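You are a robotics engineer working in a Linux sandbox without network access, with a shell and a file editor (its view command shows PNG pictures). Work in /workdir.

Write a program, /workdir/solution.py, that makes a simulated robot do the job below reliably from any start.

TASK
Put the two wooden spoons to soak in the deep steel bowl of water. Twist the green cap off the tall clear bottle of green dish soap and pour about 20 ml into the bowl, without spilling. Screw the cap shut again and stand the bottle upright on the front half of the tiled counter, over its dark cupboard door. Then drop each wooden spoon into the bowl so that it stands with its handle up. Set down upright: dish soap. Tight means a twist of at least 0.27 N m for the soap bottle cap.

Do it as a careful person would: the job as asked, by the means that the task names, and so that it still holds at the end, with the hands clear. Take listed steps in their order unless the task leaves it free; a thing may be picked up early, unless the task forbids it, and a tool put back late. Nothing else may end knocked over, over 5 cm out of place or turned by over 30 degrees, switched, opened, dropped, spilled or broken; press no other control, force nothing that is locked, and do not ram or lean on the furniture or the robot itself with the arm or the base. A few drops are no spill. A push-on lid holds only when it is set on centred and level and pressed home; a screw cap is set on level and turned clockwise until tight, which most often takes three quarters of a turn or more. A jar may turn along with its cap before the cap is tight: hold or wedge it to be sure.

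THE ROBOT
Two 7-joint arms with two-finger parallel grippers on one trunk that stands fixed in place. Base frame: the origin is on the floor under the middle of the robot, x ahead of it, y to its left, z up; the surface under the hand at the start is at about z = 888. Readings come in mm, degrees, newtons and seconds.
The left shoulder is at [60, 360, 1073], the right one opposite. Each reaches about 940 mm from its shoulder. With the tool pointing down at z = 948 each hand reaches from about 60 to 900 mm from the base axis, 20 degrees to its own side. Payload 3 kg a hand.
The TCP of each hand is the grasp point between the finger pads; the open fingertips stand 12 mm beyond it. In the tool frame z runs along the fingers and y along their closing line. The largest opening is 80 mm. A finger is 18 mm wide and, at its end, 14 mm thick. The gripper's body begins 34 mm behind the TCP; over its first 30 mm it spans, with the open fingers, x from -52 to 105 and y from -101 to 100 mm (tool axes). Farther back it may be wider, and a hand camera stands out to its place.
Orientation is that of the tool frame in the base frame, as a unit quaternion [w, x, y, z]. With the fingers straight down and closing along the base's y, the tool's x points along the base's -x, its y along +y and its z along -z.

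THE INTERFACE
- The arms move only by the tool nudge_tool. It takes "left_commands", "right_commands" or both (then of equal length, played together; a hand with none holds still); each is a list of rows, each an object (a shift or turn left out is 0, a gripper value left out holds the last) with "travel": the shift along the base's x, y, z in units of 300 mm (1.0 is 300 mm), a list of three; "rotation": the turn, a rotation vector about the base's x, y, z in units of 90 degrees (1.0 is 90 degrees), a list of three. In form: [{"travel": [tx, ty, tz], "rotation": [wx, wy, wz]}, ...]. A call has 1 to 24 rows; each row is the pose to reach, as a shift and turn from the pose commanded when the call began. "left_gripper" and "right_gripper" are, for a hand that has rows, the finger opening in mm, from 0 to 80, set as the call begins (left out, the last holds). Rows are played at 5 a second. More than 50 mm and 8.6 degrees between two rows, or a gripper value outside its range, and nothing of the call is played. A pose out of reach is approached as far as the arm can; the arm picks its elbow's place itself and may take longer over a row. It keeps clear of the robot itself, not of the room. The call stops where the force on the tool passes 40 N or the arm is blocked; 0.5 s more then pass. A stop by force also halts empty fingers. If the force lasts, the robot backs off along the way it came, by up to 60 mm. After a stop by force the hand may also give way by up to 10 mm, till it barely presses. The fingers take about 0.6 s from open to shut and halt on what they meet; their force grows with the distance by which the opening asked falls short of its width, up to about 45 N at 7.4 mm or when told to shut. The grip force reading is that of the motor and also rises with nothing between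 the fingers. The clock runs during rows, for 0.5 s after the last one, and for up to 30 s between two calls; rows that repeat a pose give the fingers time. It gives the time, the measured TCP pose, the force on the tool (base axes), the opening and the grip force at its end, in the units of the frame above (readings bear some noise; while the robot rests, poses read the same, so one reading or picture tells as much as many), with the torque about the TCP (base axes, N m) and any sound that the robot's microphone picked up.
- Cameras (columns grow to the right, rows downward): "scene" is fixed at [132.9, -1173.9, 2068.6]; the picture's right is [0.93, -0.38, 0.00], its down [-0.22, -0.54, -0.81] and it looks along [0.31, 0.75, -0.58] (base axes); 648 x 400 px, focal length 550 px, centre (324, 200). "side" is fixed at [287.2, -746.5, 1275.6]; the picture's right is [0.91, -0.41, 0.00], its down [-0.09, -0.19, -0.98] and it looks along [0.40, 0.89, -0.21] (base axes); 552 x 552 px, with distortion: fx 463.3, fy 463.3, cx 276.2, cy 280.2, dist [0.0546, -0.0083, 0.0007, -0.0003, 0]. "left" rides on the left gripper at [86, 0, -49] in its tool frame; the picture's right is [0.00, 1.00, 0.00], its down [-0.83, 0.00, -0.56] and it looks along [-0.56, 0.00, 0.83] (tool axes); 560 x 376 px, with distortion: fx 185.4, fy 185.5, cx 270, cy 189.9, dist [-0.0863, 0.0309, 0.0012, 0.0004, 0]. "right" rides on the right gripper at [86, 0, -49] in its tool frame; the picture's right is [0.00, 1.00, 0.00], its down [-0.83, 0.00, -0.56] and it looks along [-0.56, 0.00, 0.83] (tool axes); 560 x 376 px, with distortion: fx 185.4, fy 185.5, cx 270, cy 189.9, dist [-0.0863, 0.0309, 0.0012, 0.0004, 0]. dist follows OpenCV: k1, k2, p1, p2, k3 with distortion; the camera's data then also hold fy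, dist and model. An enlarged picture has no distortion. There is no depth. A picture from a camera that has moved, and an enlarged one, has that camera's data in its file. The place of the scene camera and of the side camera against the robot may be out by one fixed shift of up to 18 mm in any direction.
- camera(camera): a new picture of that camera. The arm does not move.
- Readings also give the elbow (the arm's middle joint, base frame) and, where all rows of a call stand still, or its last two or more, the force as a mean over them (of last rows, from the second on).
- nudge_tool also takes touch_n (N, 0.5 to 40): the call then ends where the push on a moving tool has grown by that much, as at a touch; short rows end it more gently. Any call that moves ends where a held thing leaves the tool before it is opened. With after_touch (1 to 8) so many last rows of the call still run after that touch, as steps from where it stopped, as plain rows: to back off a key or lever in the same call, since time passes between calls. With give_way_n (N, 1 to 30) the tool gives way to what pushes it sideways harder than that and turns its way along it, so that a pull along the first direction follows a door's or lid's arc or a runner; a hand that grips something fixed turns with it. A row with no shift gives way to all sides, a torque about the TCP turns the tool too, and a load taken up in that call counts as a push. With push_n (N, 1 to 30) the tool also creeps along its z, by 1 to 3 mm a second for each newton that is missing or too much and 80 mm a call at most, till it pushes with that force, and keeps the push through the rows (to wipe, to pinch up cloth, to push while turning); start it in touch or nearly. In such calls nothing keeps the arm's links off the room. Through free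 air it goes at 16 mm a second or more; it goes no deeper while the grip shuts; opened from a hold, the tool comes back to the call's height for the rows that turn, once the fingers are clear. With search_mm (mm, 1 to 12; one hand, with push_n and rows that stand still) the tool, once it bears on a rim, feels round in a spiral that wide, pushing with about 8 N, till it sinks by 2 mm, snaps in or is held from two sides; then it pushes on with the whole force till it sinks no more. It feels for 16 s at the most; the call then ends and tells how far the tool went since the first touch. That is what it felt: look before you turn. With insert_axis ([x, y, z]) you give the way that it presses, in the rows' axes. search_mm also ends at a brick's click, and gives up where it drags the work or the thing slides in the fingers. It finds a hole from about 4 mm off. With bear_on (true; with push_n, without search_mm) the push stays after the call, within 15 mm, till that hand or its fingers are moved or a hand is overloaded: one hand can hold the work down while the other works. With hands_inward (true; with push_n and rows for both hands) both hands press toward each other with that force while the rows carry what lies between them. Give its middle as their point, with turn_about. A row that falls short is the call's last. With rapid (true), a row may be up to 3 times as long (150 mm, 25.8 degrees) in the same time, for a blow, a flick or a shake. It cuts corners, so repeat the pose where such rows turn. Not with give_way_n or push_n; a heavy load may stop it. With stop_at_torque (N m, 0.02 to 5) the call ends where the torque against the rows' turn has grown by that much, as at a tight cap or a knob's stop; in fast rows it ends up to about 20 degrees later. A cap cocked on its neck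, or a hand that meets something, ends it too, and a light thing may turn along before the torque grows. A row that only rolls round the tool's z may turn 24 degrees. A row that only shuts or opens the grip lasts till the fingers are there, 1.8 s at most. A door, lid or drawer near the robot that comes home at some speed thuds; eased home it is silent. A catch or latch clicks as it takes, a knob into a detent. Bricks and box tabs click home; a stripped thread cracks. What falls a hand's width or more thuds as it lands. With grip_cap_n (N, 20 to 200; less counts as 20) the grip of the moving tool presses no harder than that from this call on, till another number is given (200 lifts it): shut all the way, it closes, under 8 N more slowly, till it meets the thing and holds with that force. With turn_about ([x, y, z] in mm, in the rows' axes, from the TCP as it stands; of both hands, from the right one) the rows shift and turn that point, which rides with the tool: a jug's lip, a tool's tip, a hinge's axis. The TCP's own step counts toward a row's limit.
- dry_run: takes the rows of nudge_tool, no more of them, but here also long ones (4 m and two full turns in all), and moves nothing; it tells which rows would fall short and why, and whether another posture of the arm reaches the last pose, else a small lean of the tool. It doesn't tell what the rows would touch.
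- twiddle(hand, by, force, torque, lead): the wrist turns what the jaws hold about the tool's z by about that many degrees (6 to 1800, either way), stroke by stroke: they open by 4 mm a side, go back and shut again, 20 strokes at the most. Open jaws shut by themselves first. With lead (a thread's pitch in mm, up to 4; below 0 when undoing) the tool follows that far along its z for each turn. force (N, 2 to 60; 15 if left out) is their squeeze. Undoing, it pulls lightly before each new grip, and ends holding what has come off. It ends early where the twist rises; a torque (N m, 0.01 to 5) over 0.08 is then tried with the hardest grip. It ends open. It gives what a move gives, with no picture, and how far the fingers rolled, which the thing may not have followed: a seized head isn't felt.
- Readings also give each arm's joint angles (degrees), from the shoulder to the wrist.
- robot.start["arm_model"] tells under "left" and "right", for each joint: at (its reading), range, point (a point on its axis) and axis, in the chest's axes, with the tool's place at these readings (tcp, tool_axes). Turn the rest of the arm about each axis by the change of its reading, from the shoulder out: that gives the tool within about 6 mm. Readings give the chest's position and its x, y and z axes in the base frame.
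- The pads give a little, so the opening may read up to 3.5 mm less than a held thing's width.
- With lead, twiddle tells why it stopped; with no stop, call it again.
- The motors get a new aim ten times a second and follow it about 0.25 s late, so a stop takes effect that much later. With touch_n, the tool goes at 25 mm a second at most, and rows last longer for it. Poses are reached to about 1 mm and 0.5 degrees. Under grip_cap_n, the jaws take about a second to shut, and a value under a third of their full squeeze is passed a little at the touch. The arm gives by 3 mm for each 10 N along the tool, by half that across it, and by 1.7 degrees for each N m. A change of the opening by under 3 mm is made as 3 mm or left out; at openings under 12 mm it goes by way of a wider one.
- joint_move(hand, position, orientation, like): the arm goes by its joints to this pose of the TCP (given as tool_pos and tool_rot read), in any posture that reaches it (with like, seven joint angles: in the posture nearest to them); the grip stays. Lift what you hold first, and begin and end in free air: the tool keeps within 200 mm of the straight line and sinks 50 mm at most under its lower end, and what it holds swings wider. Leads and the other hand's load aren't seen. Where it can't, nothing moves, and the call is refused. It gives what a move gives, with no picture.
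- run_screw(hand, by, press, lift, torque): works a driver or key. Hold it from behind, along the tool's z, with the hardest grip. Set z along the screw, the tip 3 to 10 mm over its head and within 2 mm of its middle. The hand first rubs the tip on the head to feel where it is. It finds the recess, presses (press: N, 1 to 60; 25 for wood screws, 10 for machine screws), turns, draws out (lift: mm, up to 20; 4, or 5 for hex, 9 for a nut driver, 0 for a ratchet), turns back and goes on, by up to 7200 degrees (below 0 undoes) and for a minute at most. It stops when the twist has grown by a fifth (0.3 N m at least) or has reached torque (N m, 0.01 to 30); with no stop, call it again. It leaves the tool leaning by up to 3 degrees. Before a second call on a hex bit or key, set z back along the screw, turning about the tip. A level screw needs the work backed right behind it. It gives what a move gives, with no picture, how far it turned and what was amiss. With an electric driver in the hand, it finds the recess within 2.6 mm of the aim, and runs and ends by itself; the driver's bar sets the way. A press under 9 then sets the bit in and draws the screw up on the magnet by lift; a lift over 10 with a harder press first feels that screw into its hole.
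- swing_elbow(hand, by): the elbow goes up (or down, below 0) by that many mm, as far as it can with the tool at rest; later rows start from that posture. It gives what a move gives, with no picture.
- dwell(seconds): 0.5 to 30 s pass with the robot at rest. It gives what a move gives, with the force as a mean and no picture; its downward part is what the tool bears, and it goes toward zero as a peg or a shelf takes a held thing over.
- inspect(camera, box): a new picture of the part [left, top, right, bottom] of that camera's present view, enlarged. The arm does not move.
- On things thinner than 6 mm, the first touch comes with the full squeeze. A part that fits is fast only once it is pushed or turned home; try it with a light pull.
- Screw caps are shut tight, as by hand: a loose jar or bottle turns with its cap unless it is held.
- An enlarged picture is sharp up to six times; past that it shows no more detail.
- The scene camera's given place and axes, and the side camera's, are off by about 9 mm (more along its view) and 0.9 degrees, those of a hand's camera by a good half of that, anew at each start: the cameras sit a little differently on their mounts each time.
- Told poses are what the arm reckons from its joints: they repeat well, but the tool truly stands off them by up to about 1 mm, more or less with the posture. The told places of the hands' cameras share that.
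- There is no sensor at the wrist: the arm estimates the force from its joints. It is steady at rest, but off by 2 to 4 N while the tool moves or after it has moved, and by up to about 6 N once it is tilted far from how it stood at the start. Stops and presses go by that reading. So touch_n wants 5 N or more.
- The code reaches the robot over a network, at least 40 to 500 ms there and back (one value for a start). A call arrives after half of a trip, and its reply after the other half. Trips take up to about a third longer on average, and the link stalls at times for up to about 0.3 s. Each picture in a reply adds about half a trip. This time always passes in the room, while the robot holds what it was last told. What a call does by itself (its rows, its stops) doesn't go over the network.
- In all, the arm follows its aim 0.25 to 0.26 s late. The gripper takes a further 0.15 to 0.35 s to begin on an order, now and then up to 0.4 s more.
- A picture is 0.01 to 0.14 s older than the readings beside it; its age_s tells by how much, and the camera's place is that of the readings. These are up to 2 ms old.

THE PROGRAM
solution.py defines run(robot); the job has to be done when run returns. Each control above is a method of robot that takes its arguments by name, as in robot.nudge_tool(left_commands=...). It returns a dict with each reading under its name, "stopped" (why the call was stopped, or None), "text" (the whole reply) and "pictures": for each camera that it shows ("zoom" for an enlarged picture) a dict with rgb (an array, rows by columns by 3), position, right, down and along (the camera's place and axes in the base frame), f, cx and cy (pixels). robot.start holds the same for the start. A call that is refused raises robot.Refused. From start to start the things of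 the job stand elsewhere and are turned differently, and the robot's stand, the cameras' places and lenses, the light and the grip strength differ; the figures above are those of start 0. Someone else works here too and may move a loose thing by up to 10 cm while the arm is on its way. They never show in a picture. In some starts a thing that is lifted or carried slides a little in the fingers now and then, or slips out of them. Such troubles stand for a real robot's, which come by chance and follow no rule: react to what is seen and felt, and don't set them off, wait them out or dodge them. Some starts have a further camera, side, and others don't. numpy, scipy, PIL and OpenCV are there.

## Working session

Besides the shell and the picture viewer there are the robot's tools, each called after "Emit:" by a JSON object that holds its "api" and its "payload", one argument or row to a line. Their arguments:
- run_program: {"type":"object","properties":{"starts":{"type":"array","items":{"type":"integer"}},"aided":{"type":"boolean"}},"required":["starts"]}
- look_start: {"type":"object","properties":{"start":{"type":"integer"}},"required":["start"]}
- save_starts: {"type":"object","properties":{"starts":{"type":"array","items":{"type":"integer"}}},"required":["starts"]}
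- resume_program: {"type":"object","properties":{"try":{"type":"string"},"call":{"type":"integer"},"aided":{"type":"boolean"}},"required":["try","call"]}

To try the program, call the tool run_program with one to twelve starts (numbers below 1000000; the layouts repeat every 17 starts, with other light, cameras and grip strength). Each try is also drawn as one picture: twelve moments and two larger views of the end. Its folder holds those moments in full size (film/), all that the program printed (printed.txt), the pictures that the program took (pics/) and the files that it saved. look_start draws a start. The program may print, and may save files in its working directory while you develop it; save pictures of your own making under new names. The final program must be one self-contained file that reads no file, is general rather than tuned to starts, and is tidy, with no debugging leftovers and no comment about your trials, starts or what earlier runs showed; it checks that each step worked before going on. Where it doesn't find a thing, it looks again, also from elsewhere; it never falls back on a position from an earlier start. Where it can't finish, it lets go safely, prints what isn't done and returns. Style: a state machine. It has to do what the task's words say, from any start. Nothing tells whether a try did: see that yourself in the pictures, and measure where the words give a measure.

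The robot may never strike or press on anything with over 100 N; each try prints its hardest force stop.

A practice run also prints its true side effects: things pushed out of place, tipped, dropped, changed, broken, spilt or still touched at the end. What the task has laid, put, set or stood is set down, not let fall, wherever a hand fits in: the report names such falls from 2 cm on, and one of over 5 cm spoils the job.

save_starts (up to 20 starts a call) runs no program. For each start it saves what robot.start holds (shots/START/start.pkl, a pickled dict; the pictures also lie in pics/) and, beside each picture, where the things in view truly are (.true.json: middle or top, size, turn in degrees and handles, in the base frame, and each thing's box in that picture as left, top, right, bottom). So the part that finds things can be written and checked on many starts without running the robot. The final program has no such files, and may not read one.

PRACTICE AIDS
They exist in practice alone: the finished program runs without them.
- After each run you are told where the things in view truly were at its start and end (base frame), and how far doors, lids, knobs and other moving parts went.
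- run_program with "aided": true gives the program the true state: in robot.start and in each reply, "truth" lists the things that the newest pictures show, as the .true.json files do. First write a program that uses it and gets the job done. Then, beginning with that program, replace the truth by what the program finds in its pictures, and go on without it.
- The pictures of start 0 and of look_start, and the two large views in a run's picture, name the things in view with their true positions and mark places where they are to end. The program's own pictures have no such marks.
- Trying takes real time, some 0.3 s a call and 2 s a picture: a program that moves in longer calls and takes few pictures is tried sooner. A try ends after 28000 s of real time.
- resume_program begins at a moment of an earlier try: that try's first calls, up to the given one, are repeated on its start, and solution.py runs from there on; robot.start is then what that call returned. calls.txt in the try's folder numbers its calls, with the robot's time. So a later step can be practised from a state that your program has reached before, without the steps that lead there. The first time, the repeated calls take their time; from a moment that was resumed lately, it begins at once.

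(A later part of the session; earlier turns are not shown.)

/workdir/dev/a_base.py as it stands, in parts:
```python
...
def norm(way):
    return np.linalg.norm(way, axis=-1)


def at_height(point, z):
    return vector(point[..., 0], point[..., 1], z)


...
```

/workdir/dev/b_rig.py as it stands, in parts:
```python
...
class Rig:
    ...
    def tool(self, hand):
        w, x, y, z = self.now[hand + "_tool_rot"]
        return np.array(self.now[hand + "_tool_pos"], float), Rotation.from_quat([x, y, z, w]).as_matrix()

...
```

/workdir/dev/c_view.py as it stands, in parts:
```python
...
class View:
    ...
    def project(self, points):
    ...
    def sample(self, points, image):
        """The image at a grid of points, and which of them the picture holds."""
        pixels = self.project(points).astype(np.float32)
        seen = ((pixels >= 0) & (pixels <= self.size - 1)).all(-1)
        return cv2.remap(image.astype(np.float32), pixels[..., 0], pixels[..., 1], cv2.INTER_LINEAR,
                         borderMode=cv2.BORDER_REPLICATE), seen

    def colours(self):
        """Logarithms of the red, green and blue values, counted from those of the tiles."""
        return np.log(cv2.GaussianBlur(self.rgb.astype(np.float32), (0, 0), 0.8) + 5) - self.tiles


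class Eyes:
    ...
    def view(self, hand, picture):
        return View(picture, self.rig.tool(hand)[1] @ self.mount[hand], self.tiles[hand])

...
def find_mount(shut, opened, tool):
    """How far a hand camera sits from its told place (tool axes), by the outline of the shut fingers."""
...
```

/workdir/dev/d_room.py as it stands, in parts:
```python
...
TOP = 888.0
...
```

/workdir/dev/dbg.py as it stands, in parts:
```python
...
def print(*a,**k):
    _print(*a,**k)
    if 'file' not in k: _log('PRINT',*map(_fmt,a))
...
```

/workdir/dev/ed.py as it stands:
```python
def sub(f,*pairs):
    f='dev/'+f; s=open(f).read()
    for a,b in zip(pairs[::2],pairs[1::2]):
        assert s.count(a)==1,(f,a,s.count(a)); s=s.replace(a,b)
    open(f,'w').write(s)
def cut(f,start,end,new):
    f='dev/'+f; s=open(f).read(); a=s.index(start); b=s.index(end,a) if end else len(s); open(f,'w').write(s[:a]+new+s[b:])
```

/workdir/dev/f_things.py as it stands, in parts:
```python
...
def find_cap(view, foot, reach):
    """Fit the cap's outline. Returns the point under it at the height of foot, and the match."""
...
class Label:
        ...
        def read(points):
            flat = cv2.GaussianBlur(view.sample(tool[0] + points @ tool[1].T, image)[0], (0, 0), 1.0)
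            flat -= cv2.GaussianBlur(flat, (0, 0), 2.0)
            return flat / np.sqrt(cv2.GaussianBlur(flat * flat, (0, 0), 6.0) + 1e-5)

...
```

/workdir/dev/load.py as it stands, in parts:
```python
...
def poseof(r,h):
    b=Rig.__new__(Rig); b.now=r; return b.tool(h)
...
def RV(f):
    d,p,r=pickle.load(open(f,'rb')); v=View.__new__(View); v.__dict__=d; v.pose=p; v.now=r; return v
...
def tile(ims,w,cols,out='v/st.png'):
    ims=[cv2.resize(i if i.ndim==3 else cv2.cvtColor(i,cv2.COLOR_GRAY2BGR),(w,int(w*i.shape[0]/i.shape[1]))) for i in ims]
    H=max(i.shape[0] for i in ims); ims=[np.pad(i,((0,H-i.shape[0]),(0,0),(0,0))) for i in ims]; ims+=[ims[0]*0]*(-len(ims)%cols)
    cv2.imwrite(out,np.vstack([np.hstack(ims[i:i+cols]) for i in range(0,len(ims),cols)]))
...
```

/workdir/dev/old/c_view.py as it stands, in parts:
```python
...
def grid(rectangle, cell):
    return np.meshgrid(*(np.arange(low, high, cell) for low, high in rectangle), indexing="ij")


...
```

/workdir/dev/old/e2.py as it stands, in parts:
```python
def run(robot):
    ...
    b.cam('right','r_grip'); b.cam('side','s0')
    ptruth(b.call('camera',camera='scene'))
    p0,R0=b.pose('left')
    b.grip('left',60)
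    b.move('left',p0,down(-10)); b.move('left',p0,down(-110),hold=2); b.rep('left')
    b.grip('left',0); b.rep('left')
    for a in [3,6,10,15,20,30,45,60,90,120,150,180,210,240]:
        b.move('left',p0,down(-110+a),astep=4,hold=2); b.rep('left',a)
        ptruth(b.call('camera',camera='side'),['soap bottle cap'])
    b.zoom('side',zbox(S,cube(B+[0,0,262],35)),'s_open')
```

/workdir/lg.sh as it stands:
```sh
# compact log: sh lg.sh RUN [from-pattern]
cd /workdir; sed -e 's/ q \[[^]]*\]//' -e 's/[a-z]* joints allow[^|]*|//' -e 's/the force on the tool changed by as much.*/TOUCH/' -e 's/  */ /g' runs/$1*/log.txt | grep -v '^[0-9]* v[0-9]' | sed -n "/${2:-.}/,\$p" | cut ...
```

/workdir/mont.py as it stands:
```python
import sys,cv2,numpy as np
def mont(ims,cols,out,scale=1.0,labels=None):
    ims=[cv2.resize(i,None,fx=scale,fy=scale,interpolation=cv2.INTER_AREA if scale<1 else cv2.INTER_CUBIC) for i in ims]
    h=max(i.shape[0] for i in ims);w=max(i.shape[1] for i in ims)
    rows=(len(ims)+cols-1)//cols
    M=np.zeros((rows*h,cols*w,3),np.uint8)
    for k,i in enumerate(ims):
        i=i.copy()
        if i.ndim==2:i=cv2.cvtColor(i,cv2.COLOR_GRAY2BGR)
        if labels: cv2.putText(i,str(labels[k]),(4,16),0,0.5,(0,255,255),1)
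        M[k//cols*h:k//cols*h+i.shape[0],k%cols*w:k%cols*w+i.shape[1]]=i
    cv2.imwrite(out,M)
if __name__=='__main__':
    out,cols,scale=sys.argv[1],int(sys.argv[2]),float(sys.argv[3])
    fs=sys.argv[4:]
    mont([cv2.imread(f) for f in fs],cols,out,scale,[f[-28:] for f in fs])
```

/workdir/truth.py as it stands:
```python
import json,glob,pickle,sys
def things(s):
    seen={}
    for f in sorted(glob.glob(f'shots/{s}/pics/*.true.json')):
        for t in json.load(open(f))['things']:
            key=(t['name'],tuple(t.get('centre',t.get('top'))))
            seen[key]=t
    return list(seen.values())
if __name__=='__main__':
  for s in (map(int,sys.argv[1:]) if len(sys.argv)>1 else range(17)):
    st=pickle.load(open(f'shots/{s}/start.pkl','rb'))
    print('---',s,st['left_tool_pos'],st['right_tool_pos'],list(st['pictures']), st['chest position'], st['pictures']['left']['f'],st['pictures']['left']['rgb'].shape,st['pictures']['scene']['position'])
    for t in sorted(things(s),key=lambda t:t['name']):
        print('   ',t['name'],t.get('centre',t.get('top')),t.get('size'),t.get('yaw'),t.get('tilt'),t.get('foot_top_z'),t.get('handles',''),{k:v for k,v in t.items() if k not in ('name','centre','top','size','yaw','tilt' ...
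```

```bash
cd /workdir && sed -e 's/[a-z]* joints allow[^|]*|//' -e 's/  */ /g' runs/032_start1025/log.txt | grep -v '^[0-9]* v[0-9]' | sed -n '/choose_spoon/,$p' | grep -v 'find_foot\|find_bowl' | cut -c1-190 | head -120
```

```text
===== choose_spoon 116
117 t212 nudge l [ 330.1 400.1 1299.4 360.2 0.3] F [ 2.5 0.3 -0.3] w 70.5 q [2, -48, -6, 126, -4, 102, -2] 
118 t215 nudge r [ 329.5 -450.2 1300.1 -0.3 -0.1] F [0.9 0.9 0.5] w 79.8 q [4, -47, -12, 124, -9, 102, -6] 
 plan_spoons state=soak_spoon hand=right spoon=Spoon[599.2 -63.1 894. ] az 69 p -0 m 0.83 merit=0.38 back=205 flip=1 rake=12 side=45 gap=50 13.9s
===== soak_spoon 118
119 t232 nudge r {'right_gripper': 45.0} [ 580.1 -114.7 1013.2 69.6 11.9] F [ 0.2 -0.1 0.4] w 44.7 q [31, 5, -8, 124, 13, 44, -55] 
 find_again Spoon[601.8 -61.5 894. ] az 69 p -0 m 0.80 0.5s
121 t234 nudge r [ 581.2 -113.2 927.5 68.6 12. ] F [ 0.6 -0.2 -0.9] w 44.7 q [30, 13, -6, 127, 18, 33, -59] 
 find_again Spoon[591.1 -91.6 894. ] az 68 p -0 m 0.68 1.0s
PRINT soak spoon: the spoon is no longer where it lay
===== free_hands 122
123 t236 nudge r {'right_gripper': 80.0} [ 581.3 -113.1 927.7 68.6 12. ] F [ 0.5 -0.1 -0.9] w 79.8 q [30, 13, -6, 127, 18, 33, -59] 
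124 t238 nudge r [ 574.9 -130.5 1016.4 68.7 11.9] F [1.2 0.3 0. ] w 79.8 q [30, 3, -7, 126, 13, 43, -55] 
===== survey 124
125 t241 nudge r [ 617.5 -198.4 1237.9 -0.2 -0.1] F [0.4 0.4 0. ] w 79.8 q [25, 4, -9, 89, 1, 87, 16] 
126 t245 nudge l [ 617.4 111.8 1237.9 359.8 -0. ] F [ 2.1 0.4 -0.2] w 70.5 q [11, 10, 14, 81, -3, 89, 25] 
 find_standing () 0.7s
 find_spoons (Spoon[599.4 -62.8 894. ] az 69 p -0 m 0.82, Spoon[908.7 61.9 894. ] az -12 p -0 m 0.78) 2.0s
===== choose_spoon 133
134 t252 nudge r [ 329.9 -449.6 1299.8 -0.1 0.2] F [1.3 1.1 0.1] w 79.8 q [19, -50, -19, 124, -15, 104, 3] 
135 t256 nudge l [ 330. 400.1 1300.7 360.3 -0.2] F [ 1.2 -0.5 0.8] w 70.5 q [1, -47, -5, 125, -4, 102, -3] 
 plan_spoons state=soak_spoon hand=right spoon=Spoon[599.4 -62.8 894. ] az 69 p -0 m 0.82 merit=0.38 back=205 flip=1 rake=12 side=45 gap=50 12.8s
===== soak_spoon 135
136 t272 nudge r {'right_gripper': 45.0} [ 579.7 -114.2 1012.9 69.6 11.6] F [0.4 1.5 1.2] w 44.7 q [51, 5, -28, 124, 16, 45, -57] 
 find_again Spoon[600.7 -63.3 894. ] az 69 p -0 m 0.78 0.4s
138 t274 nudge r [ 580.8 -115.9 928.5 69. 12.4] F [0.4 1.1 0.9] w 44.7 q [51, 14, -27, 127, 27, 34, -66] 
 find_again Spoon[ 587.8 -101. 894. ] az 68 p -0 m 0.68 0.4s
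PRINT soak spoon: the spoon is no longer where it lay
===== free_hands 139
140 t276 nudge r {'right_gripper': 80.0} [ 580.8 -115.9 928.7 69. 12.4] F [0.5 1. 0.8] w 79.8 q [51, 14, -27, 127, 27, 34, -66] 
141 t278 nudge r [ 573.1 -133.6 1016.2 68.8 12.4] F [ 1.3 0.3 -0.3] w 79.8 q [52, 2, -30, 127, 15, 43, -57] 
===== survey 141
142 t281 nudge r [ 617.2 -197.4 1238. -0.2 -0.1] F [0.6 0.8 0.5] w 79.8 q [45, 5, -31, 89, 3, 87, 15] 
143 t282 swing r {'by': 300} [ 617.3 -197.5 1237.9 -0.2 -0.1] F [0.6 0.8 0.6] w 79.8 q [45, 5, -31, 89, 3, 87, 15] 
144 t286 nudge l [ 617.8 112.4 1237.9 359.9 0.2] F [ 0.6 0.2 -0.8] w 70.5 q [10, 10, 16, 81, -3, 89, 26] 
 find_standing () 0.7s
 find_spoons (Spoon[599. -62.9 894. ] az 69 p -0 m 0.83, Spoon[908.5 61.7 894. ] az -12 p -0 m 0.77) 1.9s
===== choose_spoon 151
152 t293 nudge r [ 329.6 -450.2 1300.1 -0.2 -0.1] F [1.3 0.3 1.2] w 79.8 q [36, -55, -26, 123, -22, 108, 13] 
153 t297 nudge l [ 329.9 400.7 1300.2 359.8 -0.2] F [ 1.7 -0.2 0.6] w 70.5 q [1, -47, -5, 125, -3, 102, -4] 
 plan_spoons state=soak_spoon hand=right spoon=Spoon[599. -62.9 894. ] az 69 p -0 m 0.83 merit=0.39 back=205 flip=1 rake=12 side=45 gap=50 13.3s
===== soak_spoon 153
154 t311 nudge r {'right_gripper': 45.0} [ 579.6 -115.1 1013.1 69.5 12.1] F [0. 1. 0.5] w 44.7 q [86, 10, -64, 124, 26, 46, -63] 
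 find_again Spoon[601.7 -62.6 894. ] az 69 p -0 m 0.79 0.9s
156 t313 nudge r [ 581. -114.1 928. 68.7 12. ] F [0.8 0.8 1.1] w 44.7 q [77, 22, -54, 125, 42, 40, -75] 
 find_again Spoon[ 587.5 -100.5 894. ] az 68 p -0 m 0.67 0.4s
PRINT soak spoon: the spoon is no longer where it lay
===== free_hands 157
158 t315 nudge r {'right_gripper': 80.0} [ 581. -114. 928.1 68.7 12. ] F [0.8 0.8 1.1] w 79.8 q [77, 22, -54, 125, 42, 40, -75] 
159 t317 nudge r [ 575.6 -131.9 1016.3 68.8 12. ] F [0.3 1. 0.6] w 79.8 q [89, 7, -68, 126, 21, 45, -61] 
===== survey 159
160 t320 nudge r [ 616.7 -198.1 1238.2 -0.5 -0.1] F [1. 0.7 1. ] w 79.8 q [82, 11, -73, 89, 11, 88, 9] 
161 t321 swing r {'by': 300} [ 616.7 -198.1 1238.1 -0.3 -0.1] F [1. 0.6 1. ] w 79.8 q [82, 11, -73, 89, 11, 88, 9] 
162 t325 nudge l [ 618.2 111.8 1238.3 360.3 0.1] F [ 2.4 -0.1 1.1] w 70.5 q [10, 11, 16, 80, -3, 89, 26] 
 find_standing () 0.7s
 find_spoons (Spoon[599.1 -63. 894. ] az 69 p -0 m 0.84, Spoon[909. 61.8 894. ] az -12 p -0 m 0.77) 2.2s
===== choose_spoon 169
170 t333 nudge r [ 330.1 -449.1 1299.9 0.2 0.2] F [ 0.1 1.4 -0.4] w 79.8 q [55, -64, -30, 121, -30, 116, 26] 
171 t336 nudge l [ 330.4 399.6 1300.2 359.9 -0.1] F [ 1.8 -0.6 0.5] w 70.5 q [0, -47, -4, 125, -3, 102, -4] 
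 plan_spoons state=soak_spoon hand=right spoon=Spoon[599.1 -63. 894. ] az 69 p -0 m 0.84 merit=0.35 back=250 flip=1 rake=0 side=45 gap=20 11.7s
===== soak_spoon 171
172 t350 nudge r {'right_gripper': 45.0} [ 563.7 -157.3 1011.3 69. 0. ] F [ 0.8 0.7 -0.4] w 44.7 q [122, -45, -88, 120, -48, 70, -14] 
 find_again Spoon[601.8 -63.4 894. ] az 69 p -0 m 0.79 0.9s
174 t352 nudge r [ 564.6 -156.9 927.2 69. -0.1] F [-0.2 0.4 0.9] w 44.7 q [128, -47, -100, 124, -56, 61, -11] 
 find_again Spoon[604.3 -63.2 894. ] az 68 p -0 m 0.74 0.4s
176 t355 nudge r {'touch_n': 8} [ 566.1 -156.6 901.2 68.7 -0.1] F [0.7 1. 0.5] w 44.7 q [130, -49, -103, 123, -58, 60, -9] 
177 t356 nudge r {'right_gripper': 0.0} [ 566.1 -156.6 901.2 68.7 -0.1] F [0.7 1. 0.4] w 11.2 q [130, -49, -103, 123, -58, 60, -9] 
 truth ('spoon', ([603, -62, 896], 69, 1))
178 t358 nudge r [ 564.2 -157.5 961.6 68.7 0.2] F [ 1.4 0.7 -1. ] w 11.2 q [125, -46, -95, 123, -53, 64, -12] 
 truth ('spoon', ([601, -62, 957], 69, 1))
179 t363 nudge r [ 733.6 -125.5 1156.8 156.5 -37.9] F [-0.6 0.8 0.1] w 11.2 q [145, -44, -96, 93, -81, 76, -98] 
 truth ('spoon', ([662, -94, 1090], 157, 38))
180 t366 nudge r [ 855.2 -104.4 1206.8 218.6 -63.9] F [0.6 0.3 0.3] w 11.2 q [146, -74, -88, 76, -83, 32, -171] 
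 truth ('spoon', ([823, -129, 1112], -142, 64))
181 t373 nudge r {'touch_n': 8} [ 854.2 -103.1 1039.4 218.6 -64.2] F [0.5 0.3 0.2] w 11.2 q [146, -83, -100, 80, -97, 18, -162] 
 truth ('bottle', ([1038, 278, 1008], 170, 0)) ('spoon', ([822, -128, 945], -141, 64))
182 t376 nudge r {'touch_n': 5} [ 854.6 -103.7 1009.1 218.7 -64.6] F [0.2 0.9 0.1] w 11.4 q [146, -85, -102, 79, -100, 15, -161] 
 truth ('spoon', ([823, -128, 914], -141, 65))
183 t377 nudge r {'right_gripper': 17.4} [ 854.6 -103.8 1009.1 219.2 -64.4] F [0.4 1. 0.7] w 17.4 q [146, -85, -102, 79, -98, 16, -163] 
 truth ('r bowl', ([794, -188, 835], -88, 8)) ('spoon', ([836, -135, 884], -145, 54))
184 t379 nudge r {'right_gripper': 50.0} [ 854.6 -103.7 1009.1 219.2 -64.4] F [0.3 0.9 0.7] w 50.2 q [146, -85, -102, 79, -98, 16, -163] 
 truth ('r bowl', ([796, -188, 835], -89, 9)) ('spoon', ([842, -136, 882], -147, 53))
185 t380 nudge r [ 806.1 -144. 1039.4 219.1 -64.7] F [ 0.4 -0.6 0.7] w 50.2 q [134, -79, -101, 94, -103, 15, -154] 
===== survey 185
186 t385 nudge r [ 595.8 -176.8 1162.9 82.8 -24.2] F [1.6 0.3 0.3] w 50.2 q [142, -46, -86, 89, -58, 115, -32] 
187 t389 nudge r [ 616.5 -198.5 1238.3 0.5 -0.2] F [0.2 1.3 1.1] w 50.2 q [126, -35, -84, 87, -35, 97, 39] 
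188 t391 swing r {'by': 300} [ 616.5 -197.8 1237.8 0.5 -0.2] F [0.7 0.7 0.7] w 50.2 q [141, -8, -121, 89, -6, 88, 20] 
189 t395 nudge l [ 617.2 112.4 1238. 359.9 -0.1] F [ 0.7 1.3 -0.7] w 70.5 q [9, 10, 17, 81, -3, 89, 26] 
 find_standing (Spoon[ 855.5 -132.7 886.9] az -134 p 57 m 0.78) 0.7s
 find_spoons (Spoon[908.5 61.7 894. ] az -12 p -0 m 0.78) 1.4s
===== choose_spoon 196
197 t402 nudge l [ 330.1 399.5 1300. 359.9 0.1] F [ 2.1 -1. -0.3] w 70.5 q [-1, -47, -4, 125, -3, 102, -4] 
PRINT choose spoon: no free way for the right hand
===== survey 197
198 t405 nudge r [ 617. -142.8 1223.1 -0.1 -0. ] F [0.3 2.1 0.5] w 50.2 q [140, -18, -107, 87, -17, 88, 32] 
199 t406 swing r {'by': 300} [ 616.9 -142.5 1223. -0.1 -0. ] F [1. 1.7 0.2] w 50.2 q [146, -14, -117, 87, -12, 87, 29] 
200 t410 nudge l [ 618.3 167.7 1222.5 360. 0.2] F [ 1.1 -0.3 1. ] w 70.5 q [6, 6, 14, 89, -2, 85, 20] 
 find_standing (Spoon[ 855.7 -126.2 891.8] az -137 p 60 m 0.82) 0.8s
 find_spoons (Spoon[908.2 62.5 894. ] az -13 p -0 m 0.77) 1.5s
===== choose_spoon 207
208 t416 nudge l [ 329.5 400.3 1300. 360. 0. ] F [1.6 0.5 0.1] w 70.5 q [-1, -47, -4, 125, -3, 102, -4] 
PRINT choose spoon: no free way for the right hand
===== survey 208
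209 t419 nudge r [ 581.9 -242.5 1263.2 0.1 -0. ] F [1.4 0.9 0.6] w 50.2 q [127, 8, -119, 94, 7, 90, 7] 
210 t420 swing r {'by': 300} [ 582. -242.6 1263.2 0.1 -0.1] F [1.5 1. 0.6] w 50.2 q [127, 8, -119, 94, 7, 90, 7] 
211 t423 nudge l [ 583. 67.1 1263.4 360. -0.2] F [ 1.2 -0.4 0.4] w 70.5 q [9, 10, 23, 78, -4, 93, 32] 
 find_standing (Spoon[ 846.7 -138.4 878.2] az -139 p 52 m 0.85) 1.0s
 find_spoons (Spoon[908.2 60.8 894. ] az -12 p -0 m 0.77) 1.5s
===== choose_spoon 218
219 t430 nudge l [ 329.5 400.1 1300.4 359.9 0.1] F [ 2.1 -0.7 -0.3] w 70.5 q [-2, -47, -4, 125, -3, 102, -5] 
PRINT choose spoon: no free way for the right hand
===== survey 219
220 t433 nudge r [ 562.6 -173. 1237.8 -0.1 0.1] F [ 0.7 -0.4 -0.4] w 50.2 q [130, 11, -116, 99, 10, 86, 13] 
221 t434 swing r {'by': 300} [ 562.6 -173.2 1237.8 -0.1 0.1] F [ 0.6 -0.3 -0.4] w 50.2 q [130, 11, -116, 99, 10, 86, 13] 
222 t437 nudge l [ 562.5 137.6 1237.2 360.2 -0.2] F [1.8 0.1 0. ] w 70.5 q [5, -2, 19, 96, 1, 86, 24] 
 find_standing (Spoon[ 839.4 -130. 881.4] az -154 p 50 m 0.75) 0.7s
 find_spoons (Spoon[908.1 61.9 894. ] az -12 p -0 m 0.78) 1.3s
===== choose_spoon 229
230 t444 nudge l [ 330.4 400.4 1299.9 360.1 0.1] F [ 2.3 -1.4 -0.1] w 70.5 q [-2, -47, -4, 125, -3, 102, -5] 
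PRINT choose spoon: no free way for the right hand
```

```bash
cd /workdir && cat dev/c_view.py && grep -h find_mount runs/03[02]_*/log.txt | tr -s ' ' | cut -c12-50 | paste - - && cat > /tmp/a.py <<'E'
exec(open('dev/load.py').read())
ims=[]
for d in ('032_start1024','032_start1031','032_start1020'):
    for f in sorted(glob.glob(f'runs/{d}/v01[0-5]_l*.pkl'))[:2]:
        ims.append(RV(f).rgb[::-1,::-1,::-1].copy())
tile(ims,700,2)
E
python3 /tmp/a.py
```

```text
# ---------------------------------------------------------------- pictures

class View:
    """A picture with its camera model."""

    def __init__(self, picture, shift=0.0, tiles=np.zeros(3)):
        self.rgb, self.tiles = np.asarray(picture["rgb"]), tiles
        self.size = np.array(self.rgb.shape[1::-1])
        self.eye = np.array(picture["position"], float) + shift
        self.axes = np.array([picture["right"], picture["down"], picture["along"]], float)
        self.lens = np.array([[picture["f"], 0, picture["cx"]],
                              [0, picture.get("fy", picture["f"]), picture["cy"]], [0, 0, 1]], float)
        self.dist = np.array(picture.get("dist", np.zeros(5)), float)

    def project(self, points):
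        local = (np.asarray(points, float) - self.eye) @ self.axes.T
        flat = np.clip(local[..., :2] / np.maximum(local[..., 2:], 1e-3), -6, 6)
        x, y = flat[..., 0], flat[..., 1]
        k1, k2, p1, p2, k3 = self.dist
        r2 = x * x + y * y
        gain = 1 + r2 * (k1 + r2 * (k2 + r2 * k3))
        bent = np.stack([x * gain + 2 * p1 * x * y + p2 * (r2 + 2 * x * x),
                         y * gain + 2 * p2 * x * y + p1 * (r2 + 2 * y * y)], -1)
        return bent * self.lens.diagonal()[:2] + self.lens[:2, 2]

    def sample(self, points, image):
        """The image at a grid of points, and which of them the picture holds."""
        pixels = self.project(points).astype(np.float32)
        seen = ((pixels >= 0) & (pixels <= self.size - 1)).all(-1)
        return cv2.remap(image.astype(np.float32), pixels[..., 0], pixels[..., 1], cv2.INTER_LINEAR,
                         borderMode=cv2.BORDER_REPLICATE), seen

    def colours(self):
        """Logarithms of the red, green and blue values, counted from those of the tiles."""
        return np.log(cv2.GaussianBlur(self.rgb.astype(np.float32), (0, 0), 0.8) + 5) - self.tiles


class Eyes:
    """The two hand cameras, with their true mounts and the tiles' colour in each."""

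    def __init__(self, rig):
        self.rig = rig
        self.mount = {hand: np.zeros(3) for hand in HANDS}
        self.tiles = {hand: np.zeros(3) for hand in HANDS}
        self.lens = {hand: View(rig.now["pictures"][hand]) for hand in HANDS}
        self.facing = {hand: self.lens[hand].axes @ rig.tool(hand)[1] for hand in HANDS}

    def view(self, hand, picture):
        return View(picture, self.rig.tool(hand)[1] @ self.mount[hand], self.tiles[hand])

    def whole(self, hand):
        return self.view(hand, self.rig.call("camera", camera=hand)["pictures"][hand])

    def zoom(self, hand, points):
        """An enlarged picture that holds the points."""
        lens, (point, axes) = self.lens[hand], self.rig.tool(hand)
        lens.eye, lens.axes = point + axes @ (CAMERA_AT + self.mount[hand]), self.facing[hand] @ axes.T
        pixels = lens.project(points)
        low = np.clip(pixels.min(0), 0, lens.size - 20)
        high = np.clip(pixels.max(0), low + 20, lens.size)
        box = [int(edge) for edge in (*low, *high)]
        return self.view(hand, self.rig.call("inspect", camera=hand, box=box)["pictures"]["zoom"])

    def calibrate(self, hand):
        """Find the camera's mount by a look at the fingers. Returns whether that worked."""
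        self.mount[hand] = np.zeros(3)
        point, axes = self.rig.tool(hand)
        box = point + corners(np.array([9, 0, 4]), [0, 30, 28]) @ axes.T
        self.rig.grip(hand, 0)
        self.rig.wait(0.5)
        shut = self.zoom(hand, box)
        self.rig.grip(hand, 80)
        self.rig.wait(0.5)
        self.mount[hand], match = find_mount(shut, self.zoom(hand, box), (point, axes))
        return match > 0.45


def find_mount(shut, opened, tool):
    """How far a hand camera sits from its told place (tool axes), by the outline of the shut fingers."""
    face, tip, pad, back, length, cell = 9.0, 12.0, 8.1, 12.8, 15.2, 0.2
    z, y = grid(((-30, 36), (-34, 34)), cell)
    plane = tool[0] + vector(face, y, z) @ tool[1].T
    slopes = [np.gradient(cv2.GaussianBlur(view.sample(plane, view.colours()[..., 1])[0], (0, 0), 1.5))
              for view in (shut, opened)]
    across, ends, sides = (np.tanh(slope / 0.1) for slope in (
        slopes[0][1], abs(slopes[0][0]) - abs(slopes[1][0]), abs(slopes[0][1]) - abs(slopes[1][1])))
    best = (-np.inf,)
    for scale in np.arange(0.78, 1.3, 0.005):
        dz, dy = (axis / scale for axis in grid(((-22, 2), (-18, 18)), cell))
        beside = (dz < -1) & (dz > 1 - length)

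        def line(offset):
            return np.maximum(0, 1 - abs(offset) * scale / cell)

        marks = ((across, line(abs(dy) - pad) * np.sign(dy) * beside),
                 (sides, line(abs(dy) - back) * beside),
                 (ends, line(dz) * (abs(dy) < back)))
        match = sum(cv2.matchTemplate(image, (mark / abs(mark).sum()).astype(np.float32), cv2.TM_CCORR)
                    for image, mark in marks)
        i, j = np.unravel_index(np.argmax(match), match.shape)
        if match[i, j] > best[0]:
            best = (match[i, j], scale, y[i, j] + 18, z[i, j] + 22)
    match, scale, y_tip, z_tip = best
    seen = np.array([face, y_tip, z_tip]) - CAMERA_AT
    return np.array([face, 0, tip]) - seen / scale - CAMERA_AT, float(match) / 3
 ([-2.6 3.1 8.8], 0.72) 0.8s	 ([-6.4 4. -1.2], 0.86) 1.2s
 ([-0. -3. 3.4], 0.84) 0.7s	 ([-4.7 0.8 5.8], 0.66) 0.7s
 ([-1.1 -1.8 6.4], 0.59) 0.5s	 ([-6. -2. 6.8], 0.68) 0.8s
 ([-7.6 7. 7.5], 0.91) 0.6s	 ([-1.1 0.2 5.4], 0.71) 0.7s
 ([1.2 0.8 1.7], 0.84) 0.5s	 ([-4.4 -2.3 -1.3], 0.72) 0.7s
 ([-1.1 3.5 0.1], 0.84) 0.7s	 ([-1.1 -3.5 1.9], 0.72) 1.0s
 ([4.9 5.3 1.4], 0.83) 0.5s	 ([-1.1 -0. 9. ], 0.67) 0.7s
 ([1.2 5.7 0.7], 0.92) 1.0s	 ([ 4.1 0.2 -7.8], 0.64) 0.6s
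 ([-4.7 -5.3 -0. ], 0.80) 0.7s	 ([-0. -4.2 -3.4], 0.71) 0.7s
 ([-2.2 -0. 1.2], 0.84) 0.8s	 ([ 2.4 0.2 -1.3], 0.75) 0.8s
 ([ 6.2 -6.3 -3. ], 0.87) 1.5s	 ([-0. -1.6 0.8], 0.69) 0.8s
 ([-3.3 -0.4 10.9], 0.79) 1.7s	 ([-4.7 0.4 8.4], 0.62) 0.8s
 ([ 1.6 -0.2 2.4], 0.85) 0.8s	 ([-3.3 -0.6 11. ], 0.67) 0.7s
 ([ 2.4 6.2 10.1], 0.79) 1.1s	 ([-3.3 1.1 5.3], 0.83) 0.8s
 ([-3. 1.5 8.3], 0.79) 0.7s	 ([-4.4 -3.2 9.7], 0.59) 0.7s
 ([-8.6 7.3 6.1], 0.86) 0.8s	 ([-4.4 1.7 1.8], 0.87) 1.0s
 ([-0. 2.2 2.2], 0.86) 0.9s	 ([-4.4 -0.2 4.6], 0.72) 0.8s
 ([-0. 2.2 4.8], 0.79) 0.7s	 ([ 9.5 -9.2 -3. ], 0.57) 1.0s
 ([-4.7 -4.3 0.3], 0.77) 0.7s	 ([-5.4 0.9 8.2], 0.69) 0.8s
 ([-3. 0.2 3.3], 0.85) 0.8s	 ([ 16.3 1.5 -16.8], 0.60) 1.3s
```

View /workdir/v/st.png

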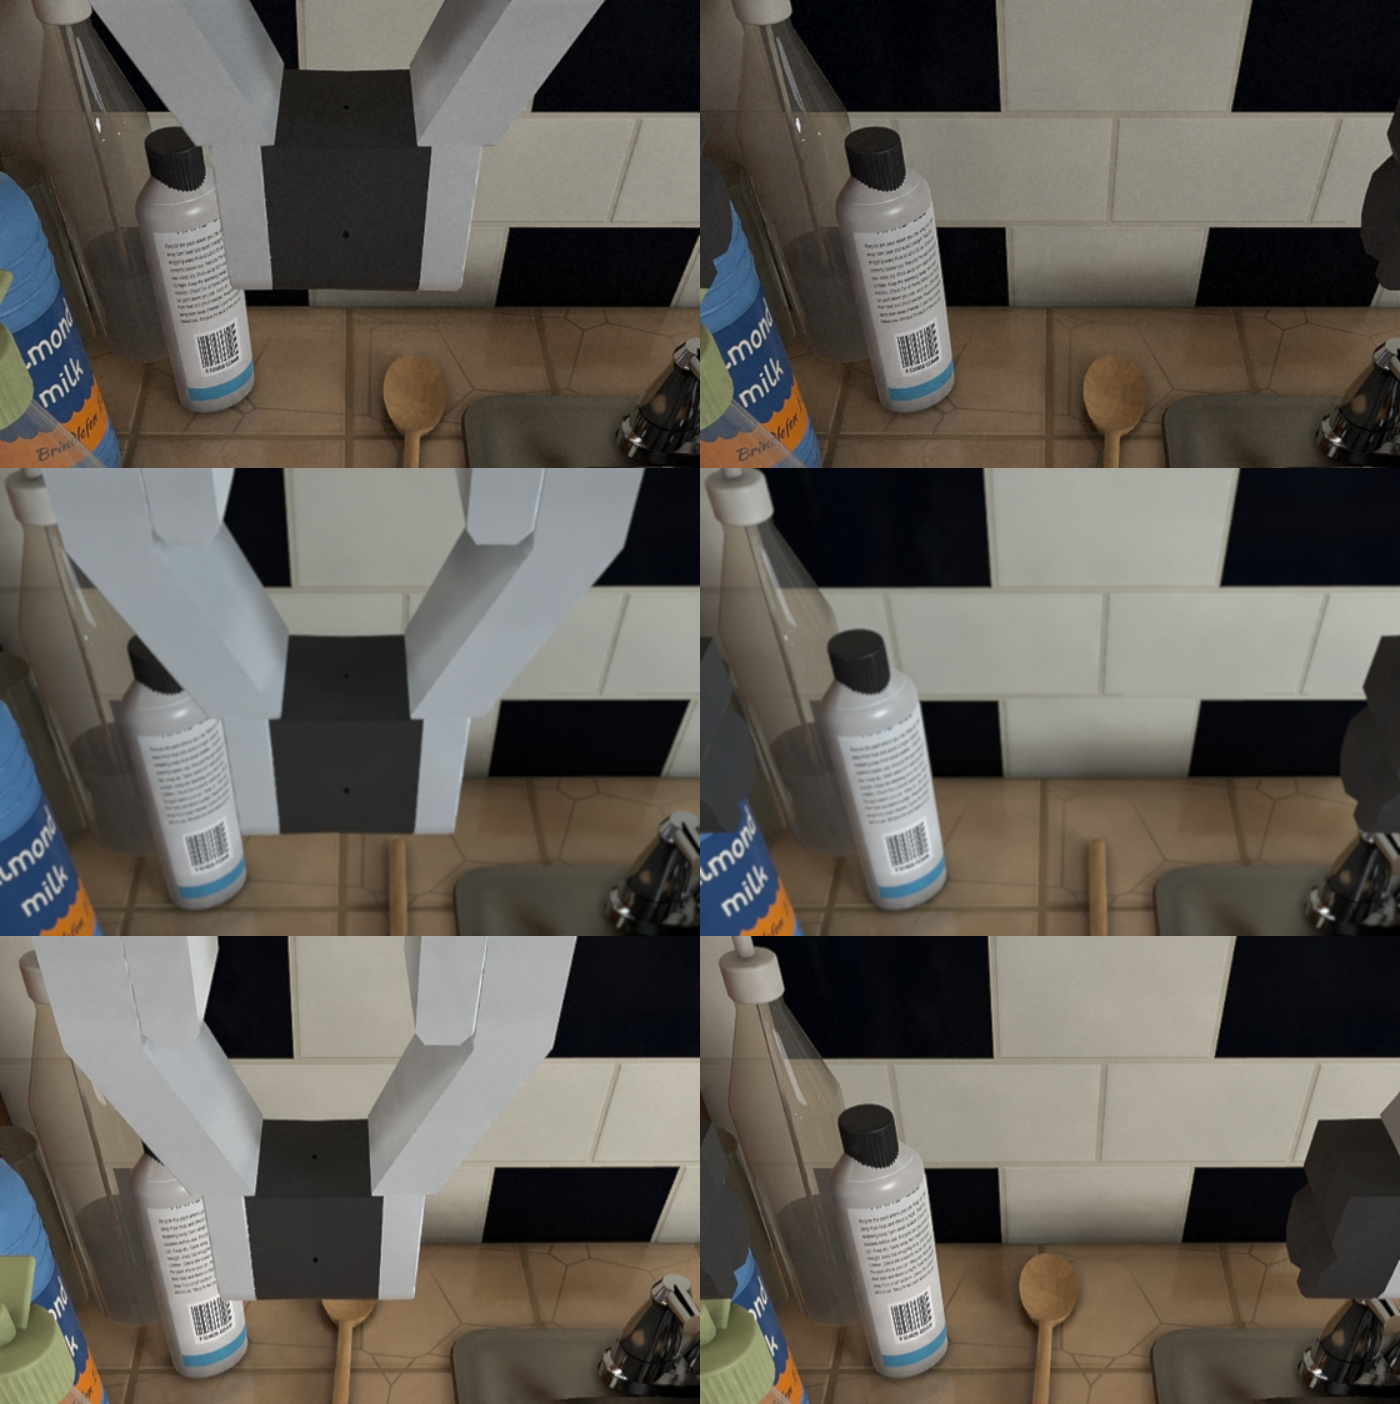

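```bash
cd /workdir && cp dev/c_view.py /tmp/c_old.py && cat > /tmp/e.py <<'E'
exec(open('dev/ed.py').read())
cut('c_view.py','''    slopes = [np.gradient(cv2.Gau''','''    match, scale, y_tip, z_tip = best''','''    images = [cv2.GaussianBlur(view.sample(plane, view.colours()[..., 1])[0], (0, 0), 1.5) for view in (shut, opened)]
    slopes = [np.gradient(image) for image in images]
    across, ends, sides = (np.tanh(slope / 0.1) for slope in (
        slopes[0][1], abs(slopes[0][0]) - abs(slopes[1][0]), abs(slopes[0][1]) - abs(slopes[1][1])))
    changed = np.tanh((images[0] - images[1]) ** 2 / 0.1)
    best = (-np.inf,)
    for scale in np.arange(0.78, 1.3, 0.005):
        dz, dy = (axis / scale for axis in grid(((-22, 6), (-18, 18)), cell))
        beside = (dz < -1) & (dz > 1 - length)

        def line(offset):
            return np.maximum(0, 1 - abs(offset) * scale / cell)

        marks = ((across, line(abs(dy) - pad) * np.sign(dy) * beside),
                 (sides, line(abs(dy) - back) * beside),
                 (ends, line(dz) * (abs(dy) < back)),
                 (-changed, (dz > 1.5) * (abs(dy) < back)))    # beyond the tips, the background stays in view
        match = sum(cv2.matchTemplate(image, (mark / abs(mark).sum()).astype(np.float32), cv2.TM_CCORR)
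                    for image, mark in marks)
        i, j = np.unravel_index(np.argmax(match), match.shape)
        if match[i, j] > best[0]:
            best = (match[i, j], scale, y[i, j] + 18, z[i, j] + 22)
''')
E
python3 /tmp/e.py; cat > dev/t9.py <<'E'
exec(open('dev/load.py').read())
s=open('/tmp/c_old.py').read(); exec(s[s.index('def find_mount'):].replace('find_mount','old_mount'))
for d in sorted(sum((glob.glob(f'runs/{p}*') for p in sys.argv[1:]),[])):
    line=d[5:]
    for h in ('right','left'):
        fs=sorted(glob.glob(f'{d}/v0*_{h[0]}_calibrate.pkl'))[:2]
        if len(fs)<2: continue
        a,b=map(RV,fs); tool=poseof(a.now,h)
        (m0,s0),(m1,s1)=old_mount(a,b,tool),find_mount(a,b,tool)
        line+=f' | {m1} {s1:.2f}'+(f' OLD {m0} {s0:.2f}' if norm(m0-m1)>0.9 else '')
    fs=sorted(glob.glob(f'{d}/v0*_l_look_at_cap.pkl'))
    if fs:
        v=RV(fs[0]); T=[t for t in v.now.get('truth',[]) if t['name']=='soap bottle cap']
        if T:
            v.eye=v.eye+poseof(v.now,'left')[1]@(m1-m0); c=at_height(np.array(T[0]['centre']),TOP); f,m=find_cap(v,c,20); line+=f' cap err {(f-c)[:2]} {m:.2f}'
    print(' '.join(line.split()),flush=True)
E
(python3 dev/t9.py 032 030 > /tmp/a1 & python3 dev/t9.py 025 026 029 > /tmp/a2; wait); cat /tmp/a1 /tmp/a2
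```

```text
030_start10 | [-2.6 3.3 8.8] 0.68 | [-6.4 4.2 -1. ] 0.86 cap err [-0.5 0.2] 0.90
030_start11 | [-0. -3. 3.6] 0.82 | [-4.4 0.8 6.5] 0.64 cap err [ 1. -0.8] 0.87
030_start12 | [-1.1 -1.8 6.6] 0.55 | [-6. -2. 7.] 0.68 cap err [1.8 0.8] 0.82
030_start15 | [-7.6 7. 7.5] 0.90 | [-1.1 0.6 5.4] 0.68 cap err [-0.5 2. ] 0.97
030_start16 | [1.6 1. 1.4] 0.81 | [-4.4 -2.3 -1.5] 0.72 cap err [-0.8 -0.2] 0.85
030_start5 | [-1.1 3.5 0.1] 0.75 | [-3.3 -3.8 4. ] 0.69 cap err [-0.8 0.8] 0.91
030_start6 | [5.4 5.6 1.1] 0.81 | [-1.1 0.2 8.8] 0.65 cap err [-0.8 -1.2] 0.90
030_start7 | [1.2 5.7 0.7] 0.90 | [ 4.1 0.2 -7.8] 0.64 cap err [-0.5 -0.2] 0.90
032_start1020 | [-5. -5.2 0.1] 0.79 | [-0. -4. -3.4] 0.71 cap err [-2.8 0.2] 0.81
032_start1021 | [-2.2 -0. 1.2] 0.82 | [ 2.4 0.4 -1.3] 0.70 cap err [-1.2 -0.5] 0.83
032_start1022 | [ 6.2 -6.3 -3. ] 0.86 | [-0. -1.4 1. ] 0.65 cap err [-0.2 -0.8] 0.91
032_start1023 | [-3.3 -0.4 11. ] 0.77 | [-4.4 0.6 8.2] 0.61 cap err [-1. 1.] 0.87
032_start1024 | [ 1.2 -0.4 2.9] 0.83 | [-3.3 -0.6 11.4] 0.64
032_start1025 | [ 1.2 5.9 10.2] 0.78 | [-3.7 1.3 5.2] 0.83 cap err [-1.8 1.2] 0.90
032_start1026 | [-3. 1.7 8.3] 0.77 | [-4.4 -3.2 9.5] 0.56 cap err [1. 1.2] 0.91
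032_start1027 | [-8.6 7.5 6.1] 0.84 | [-4.4 1.9 1.8] 0.85 cap err [-0.8 0.8] 0.92
032_start1028 | [-0. 2.4 2.4] 0.84 | [-4.4 -0.2 4.8] 0.73 cap err [1. 0.8] 0.97
032_start1029 | [-0.8 2.2 5.6] 0.79 | [10. -8.8 -3.2] 0.57 cap err [-1.2 -2. ] 0.84
032_start1030 | [-4.7 -4.3 0.3] 0.72 | [-6.4 0.9 8.3] 0.68 cap err [-0.2 0. ] 0.90
032_start1031 | [-3.3 0.2 3.8] 0.85 | [ 16.3 1.2 -16.6] 0.58 cap err [-7.2 11.8] 0.35
025_start0 | [-6.7 2.6 7.7] 0.83 | [1.2 2.4 2.1] 0.87 cap err [-0.2 0.8] 0.80
025_start3 | [-8.6 -5.3 7.8] 0.80 | [-1.9 -3.9 2.9] 0.67 cap err [-0.8 0.5] 0.85
025_start4 | [-0. 3.2 4.6] 0.77 | [-4.4 2.3 -3. ] 0.83 cap err [-0.5 1. ] 0.83
025_start6 | [5.4 5.6 0.9] 0.82 | [-1.1 0.2 9. ] 0.65 cap err [-0.5 -1. ] 0.89
026_start10 | [-3. 3.5 9.3] 0.60 | [-6.4 4. -0.8] 0.86 cap err [-0.8 0. ] 0.89
026_start7 | [1.6 5.7 0.4] 0.90 | [ 3.6 0.4 -7.7] 0.67 cap err [-0.2 -0.2] 0.93
026_start8 | [-7.6 4.1 9.3] 0.85 | [-4. 3.8 3.6] 0.86 cap err [-1. -0.8] 0.97
026_start9 | [3.6 0.2 0.9] 0.84 | [ 2.4 0.8 -0.4] 0.68 cap err [-1. -0.5] 0.80
029_start10 | [-2.2 3.5 9. ] 0.66 | [-6.7 4.4 -0.9] 0.86 cap err [-0.2 0.5] 0.90
029_start11 | [-0. -2.8 3.6] 0.82 | [-4.4 0.6 6.3] 0.63 cap err [0. 0.] 0.86
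029_start12 | [-1.1 -1.8 6.6] 0.55 | [-6. -2. 7.] 0.68 cap err [1.8 0.8] 0.82
029_start13 | [-3.3 -4.6 5.7] 0.80 | [-5.7 7. 6.7] 0.91 cap err [ 0.2 -1.5] 0.84
029_start14 | [-9.5 -7.2 4.2] 0.75 | [-5.4 7.3 4.3] 0.91 cap err [ 0.5 -0.2] 0.83
029_start15 | [-7.6 7. 7.3] 0.89 | [-1.1 0.4 5.4] 0.70 cap err [-0.5 2. ] 0.97
029_start16 | [1.2 0.8 1.7] 0.81 | [-4.4 -2.3 -1.5] 0.72 cap err [-0.5 -0.5] 0.85
029_start5 | [-1.1 3.5 -0.1] 0.81 | [-3.3 -4. 3.8] 0.69 cap err [-0.2 -0.2] 0.92
029_start6 | [4.9 5.5 1.4] 0.81 | [-1.1 0.2 9. ] 0.63 cap err [-0.8 -1. ] 0.89
029_start7 | [1.2 5.7 0.7] 0.90 | [ 3.6 0.4 -7.7] 0.66 cap err [0. 0.] 0.91
029_start8 | [-7.6 4.1 9.3] 0.84 | [-3.7 3.8 3.5] 0.82 cap err [-1.5 -0.5] 0.97
029_start9 | [3.6 0.2 1.1] 0.84 | [ 2.8 0.4 -0.8] 0.67 cap err [-1.2 -0.5] 0.79
```

```bash
cd /workdir && cat > /tmp/a.py <<'E'
exec(open('dev/load.py').read())
ims=[]
for d,h in (('032_start1031','left'),('032_start1029','left'),('030_start12','right'),('032_start1026','left')):
    a,b=map(RV,sorted(glob.glob(f'runs/{d}/v0*_{h[0]}_calibrate.pkl'))[:2]); tool=poseof(a.now,h)
    m,s=find_mount(a,b,tool); a.eye=a.eye+tool[1]@m; im=a.rgb[...,::-1].copy()
    for y in (8.1,12.8):
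        P=a.project(tool[0]+np.array([(9,-y,12),(9,y,12),(9,y,-3.2),(9,-y,-3.2)])@tool[1].T); cv2.polylines(im,[P.astype(np.int32)],True,(0,0,255),1)
    ims.append(im); print(a.rgb.shape,m,s)
tile(ims,700,2)
E
python3 /tmp/a.py
```

```text
(375, 560, 3) [ 16.3   1.2 -16.6] 0.5833945274353027
(375, 560, 3) [10.  -8.8 -3.2] 0.5672178665796915
(375, 560, 3) [-1.1 -1.8  6.6] 0.5457757711410522
(375, 560, 3) [-4.4 -3.2  9.5] 0.5610578457514445
```

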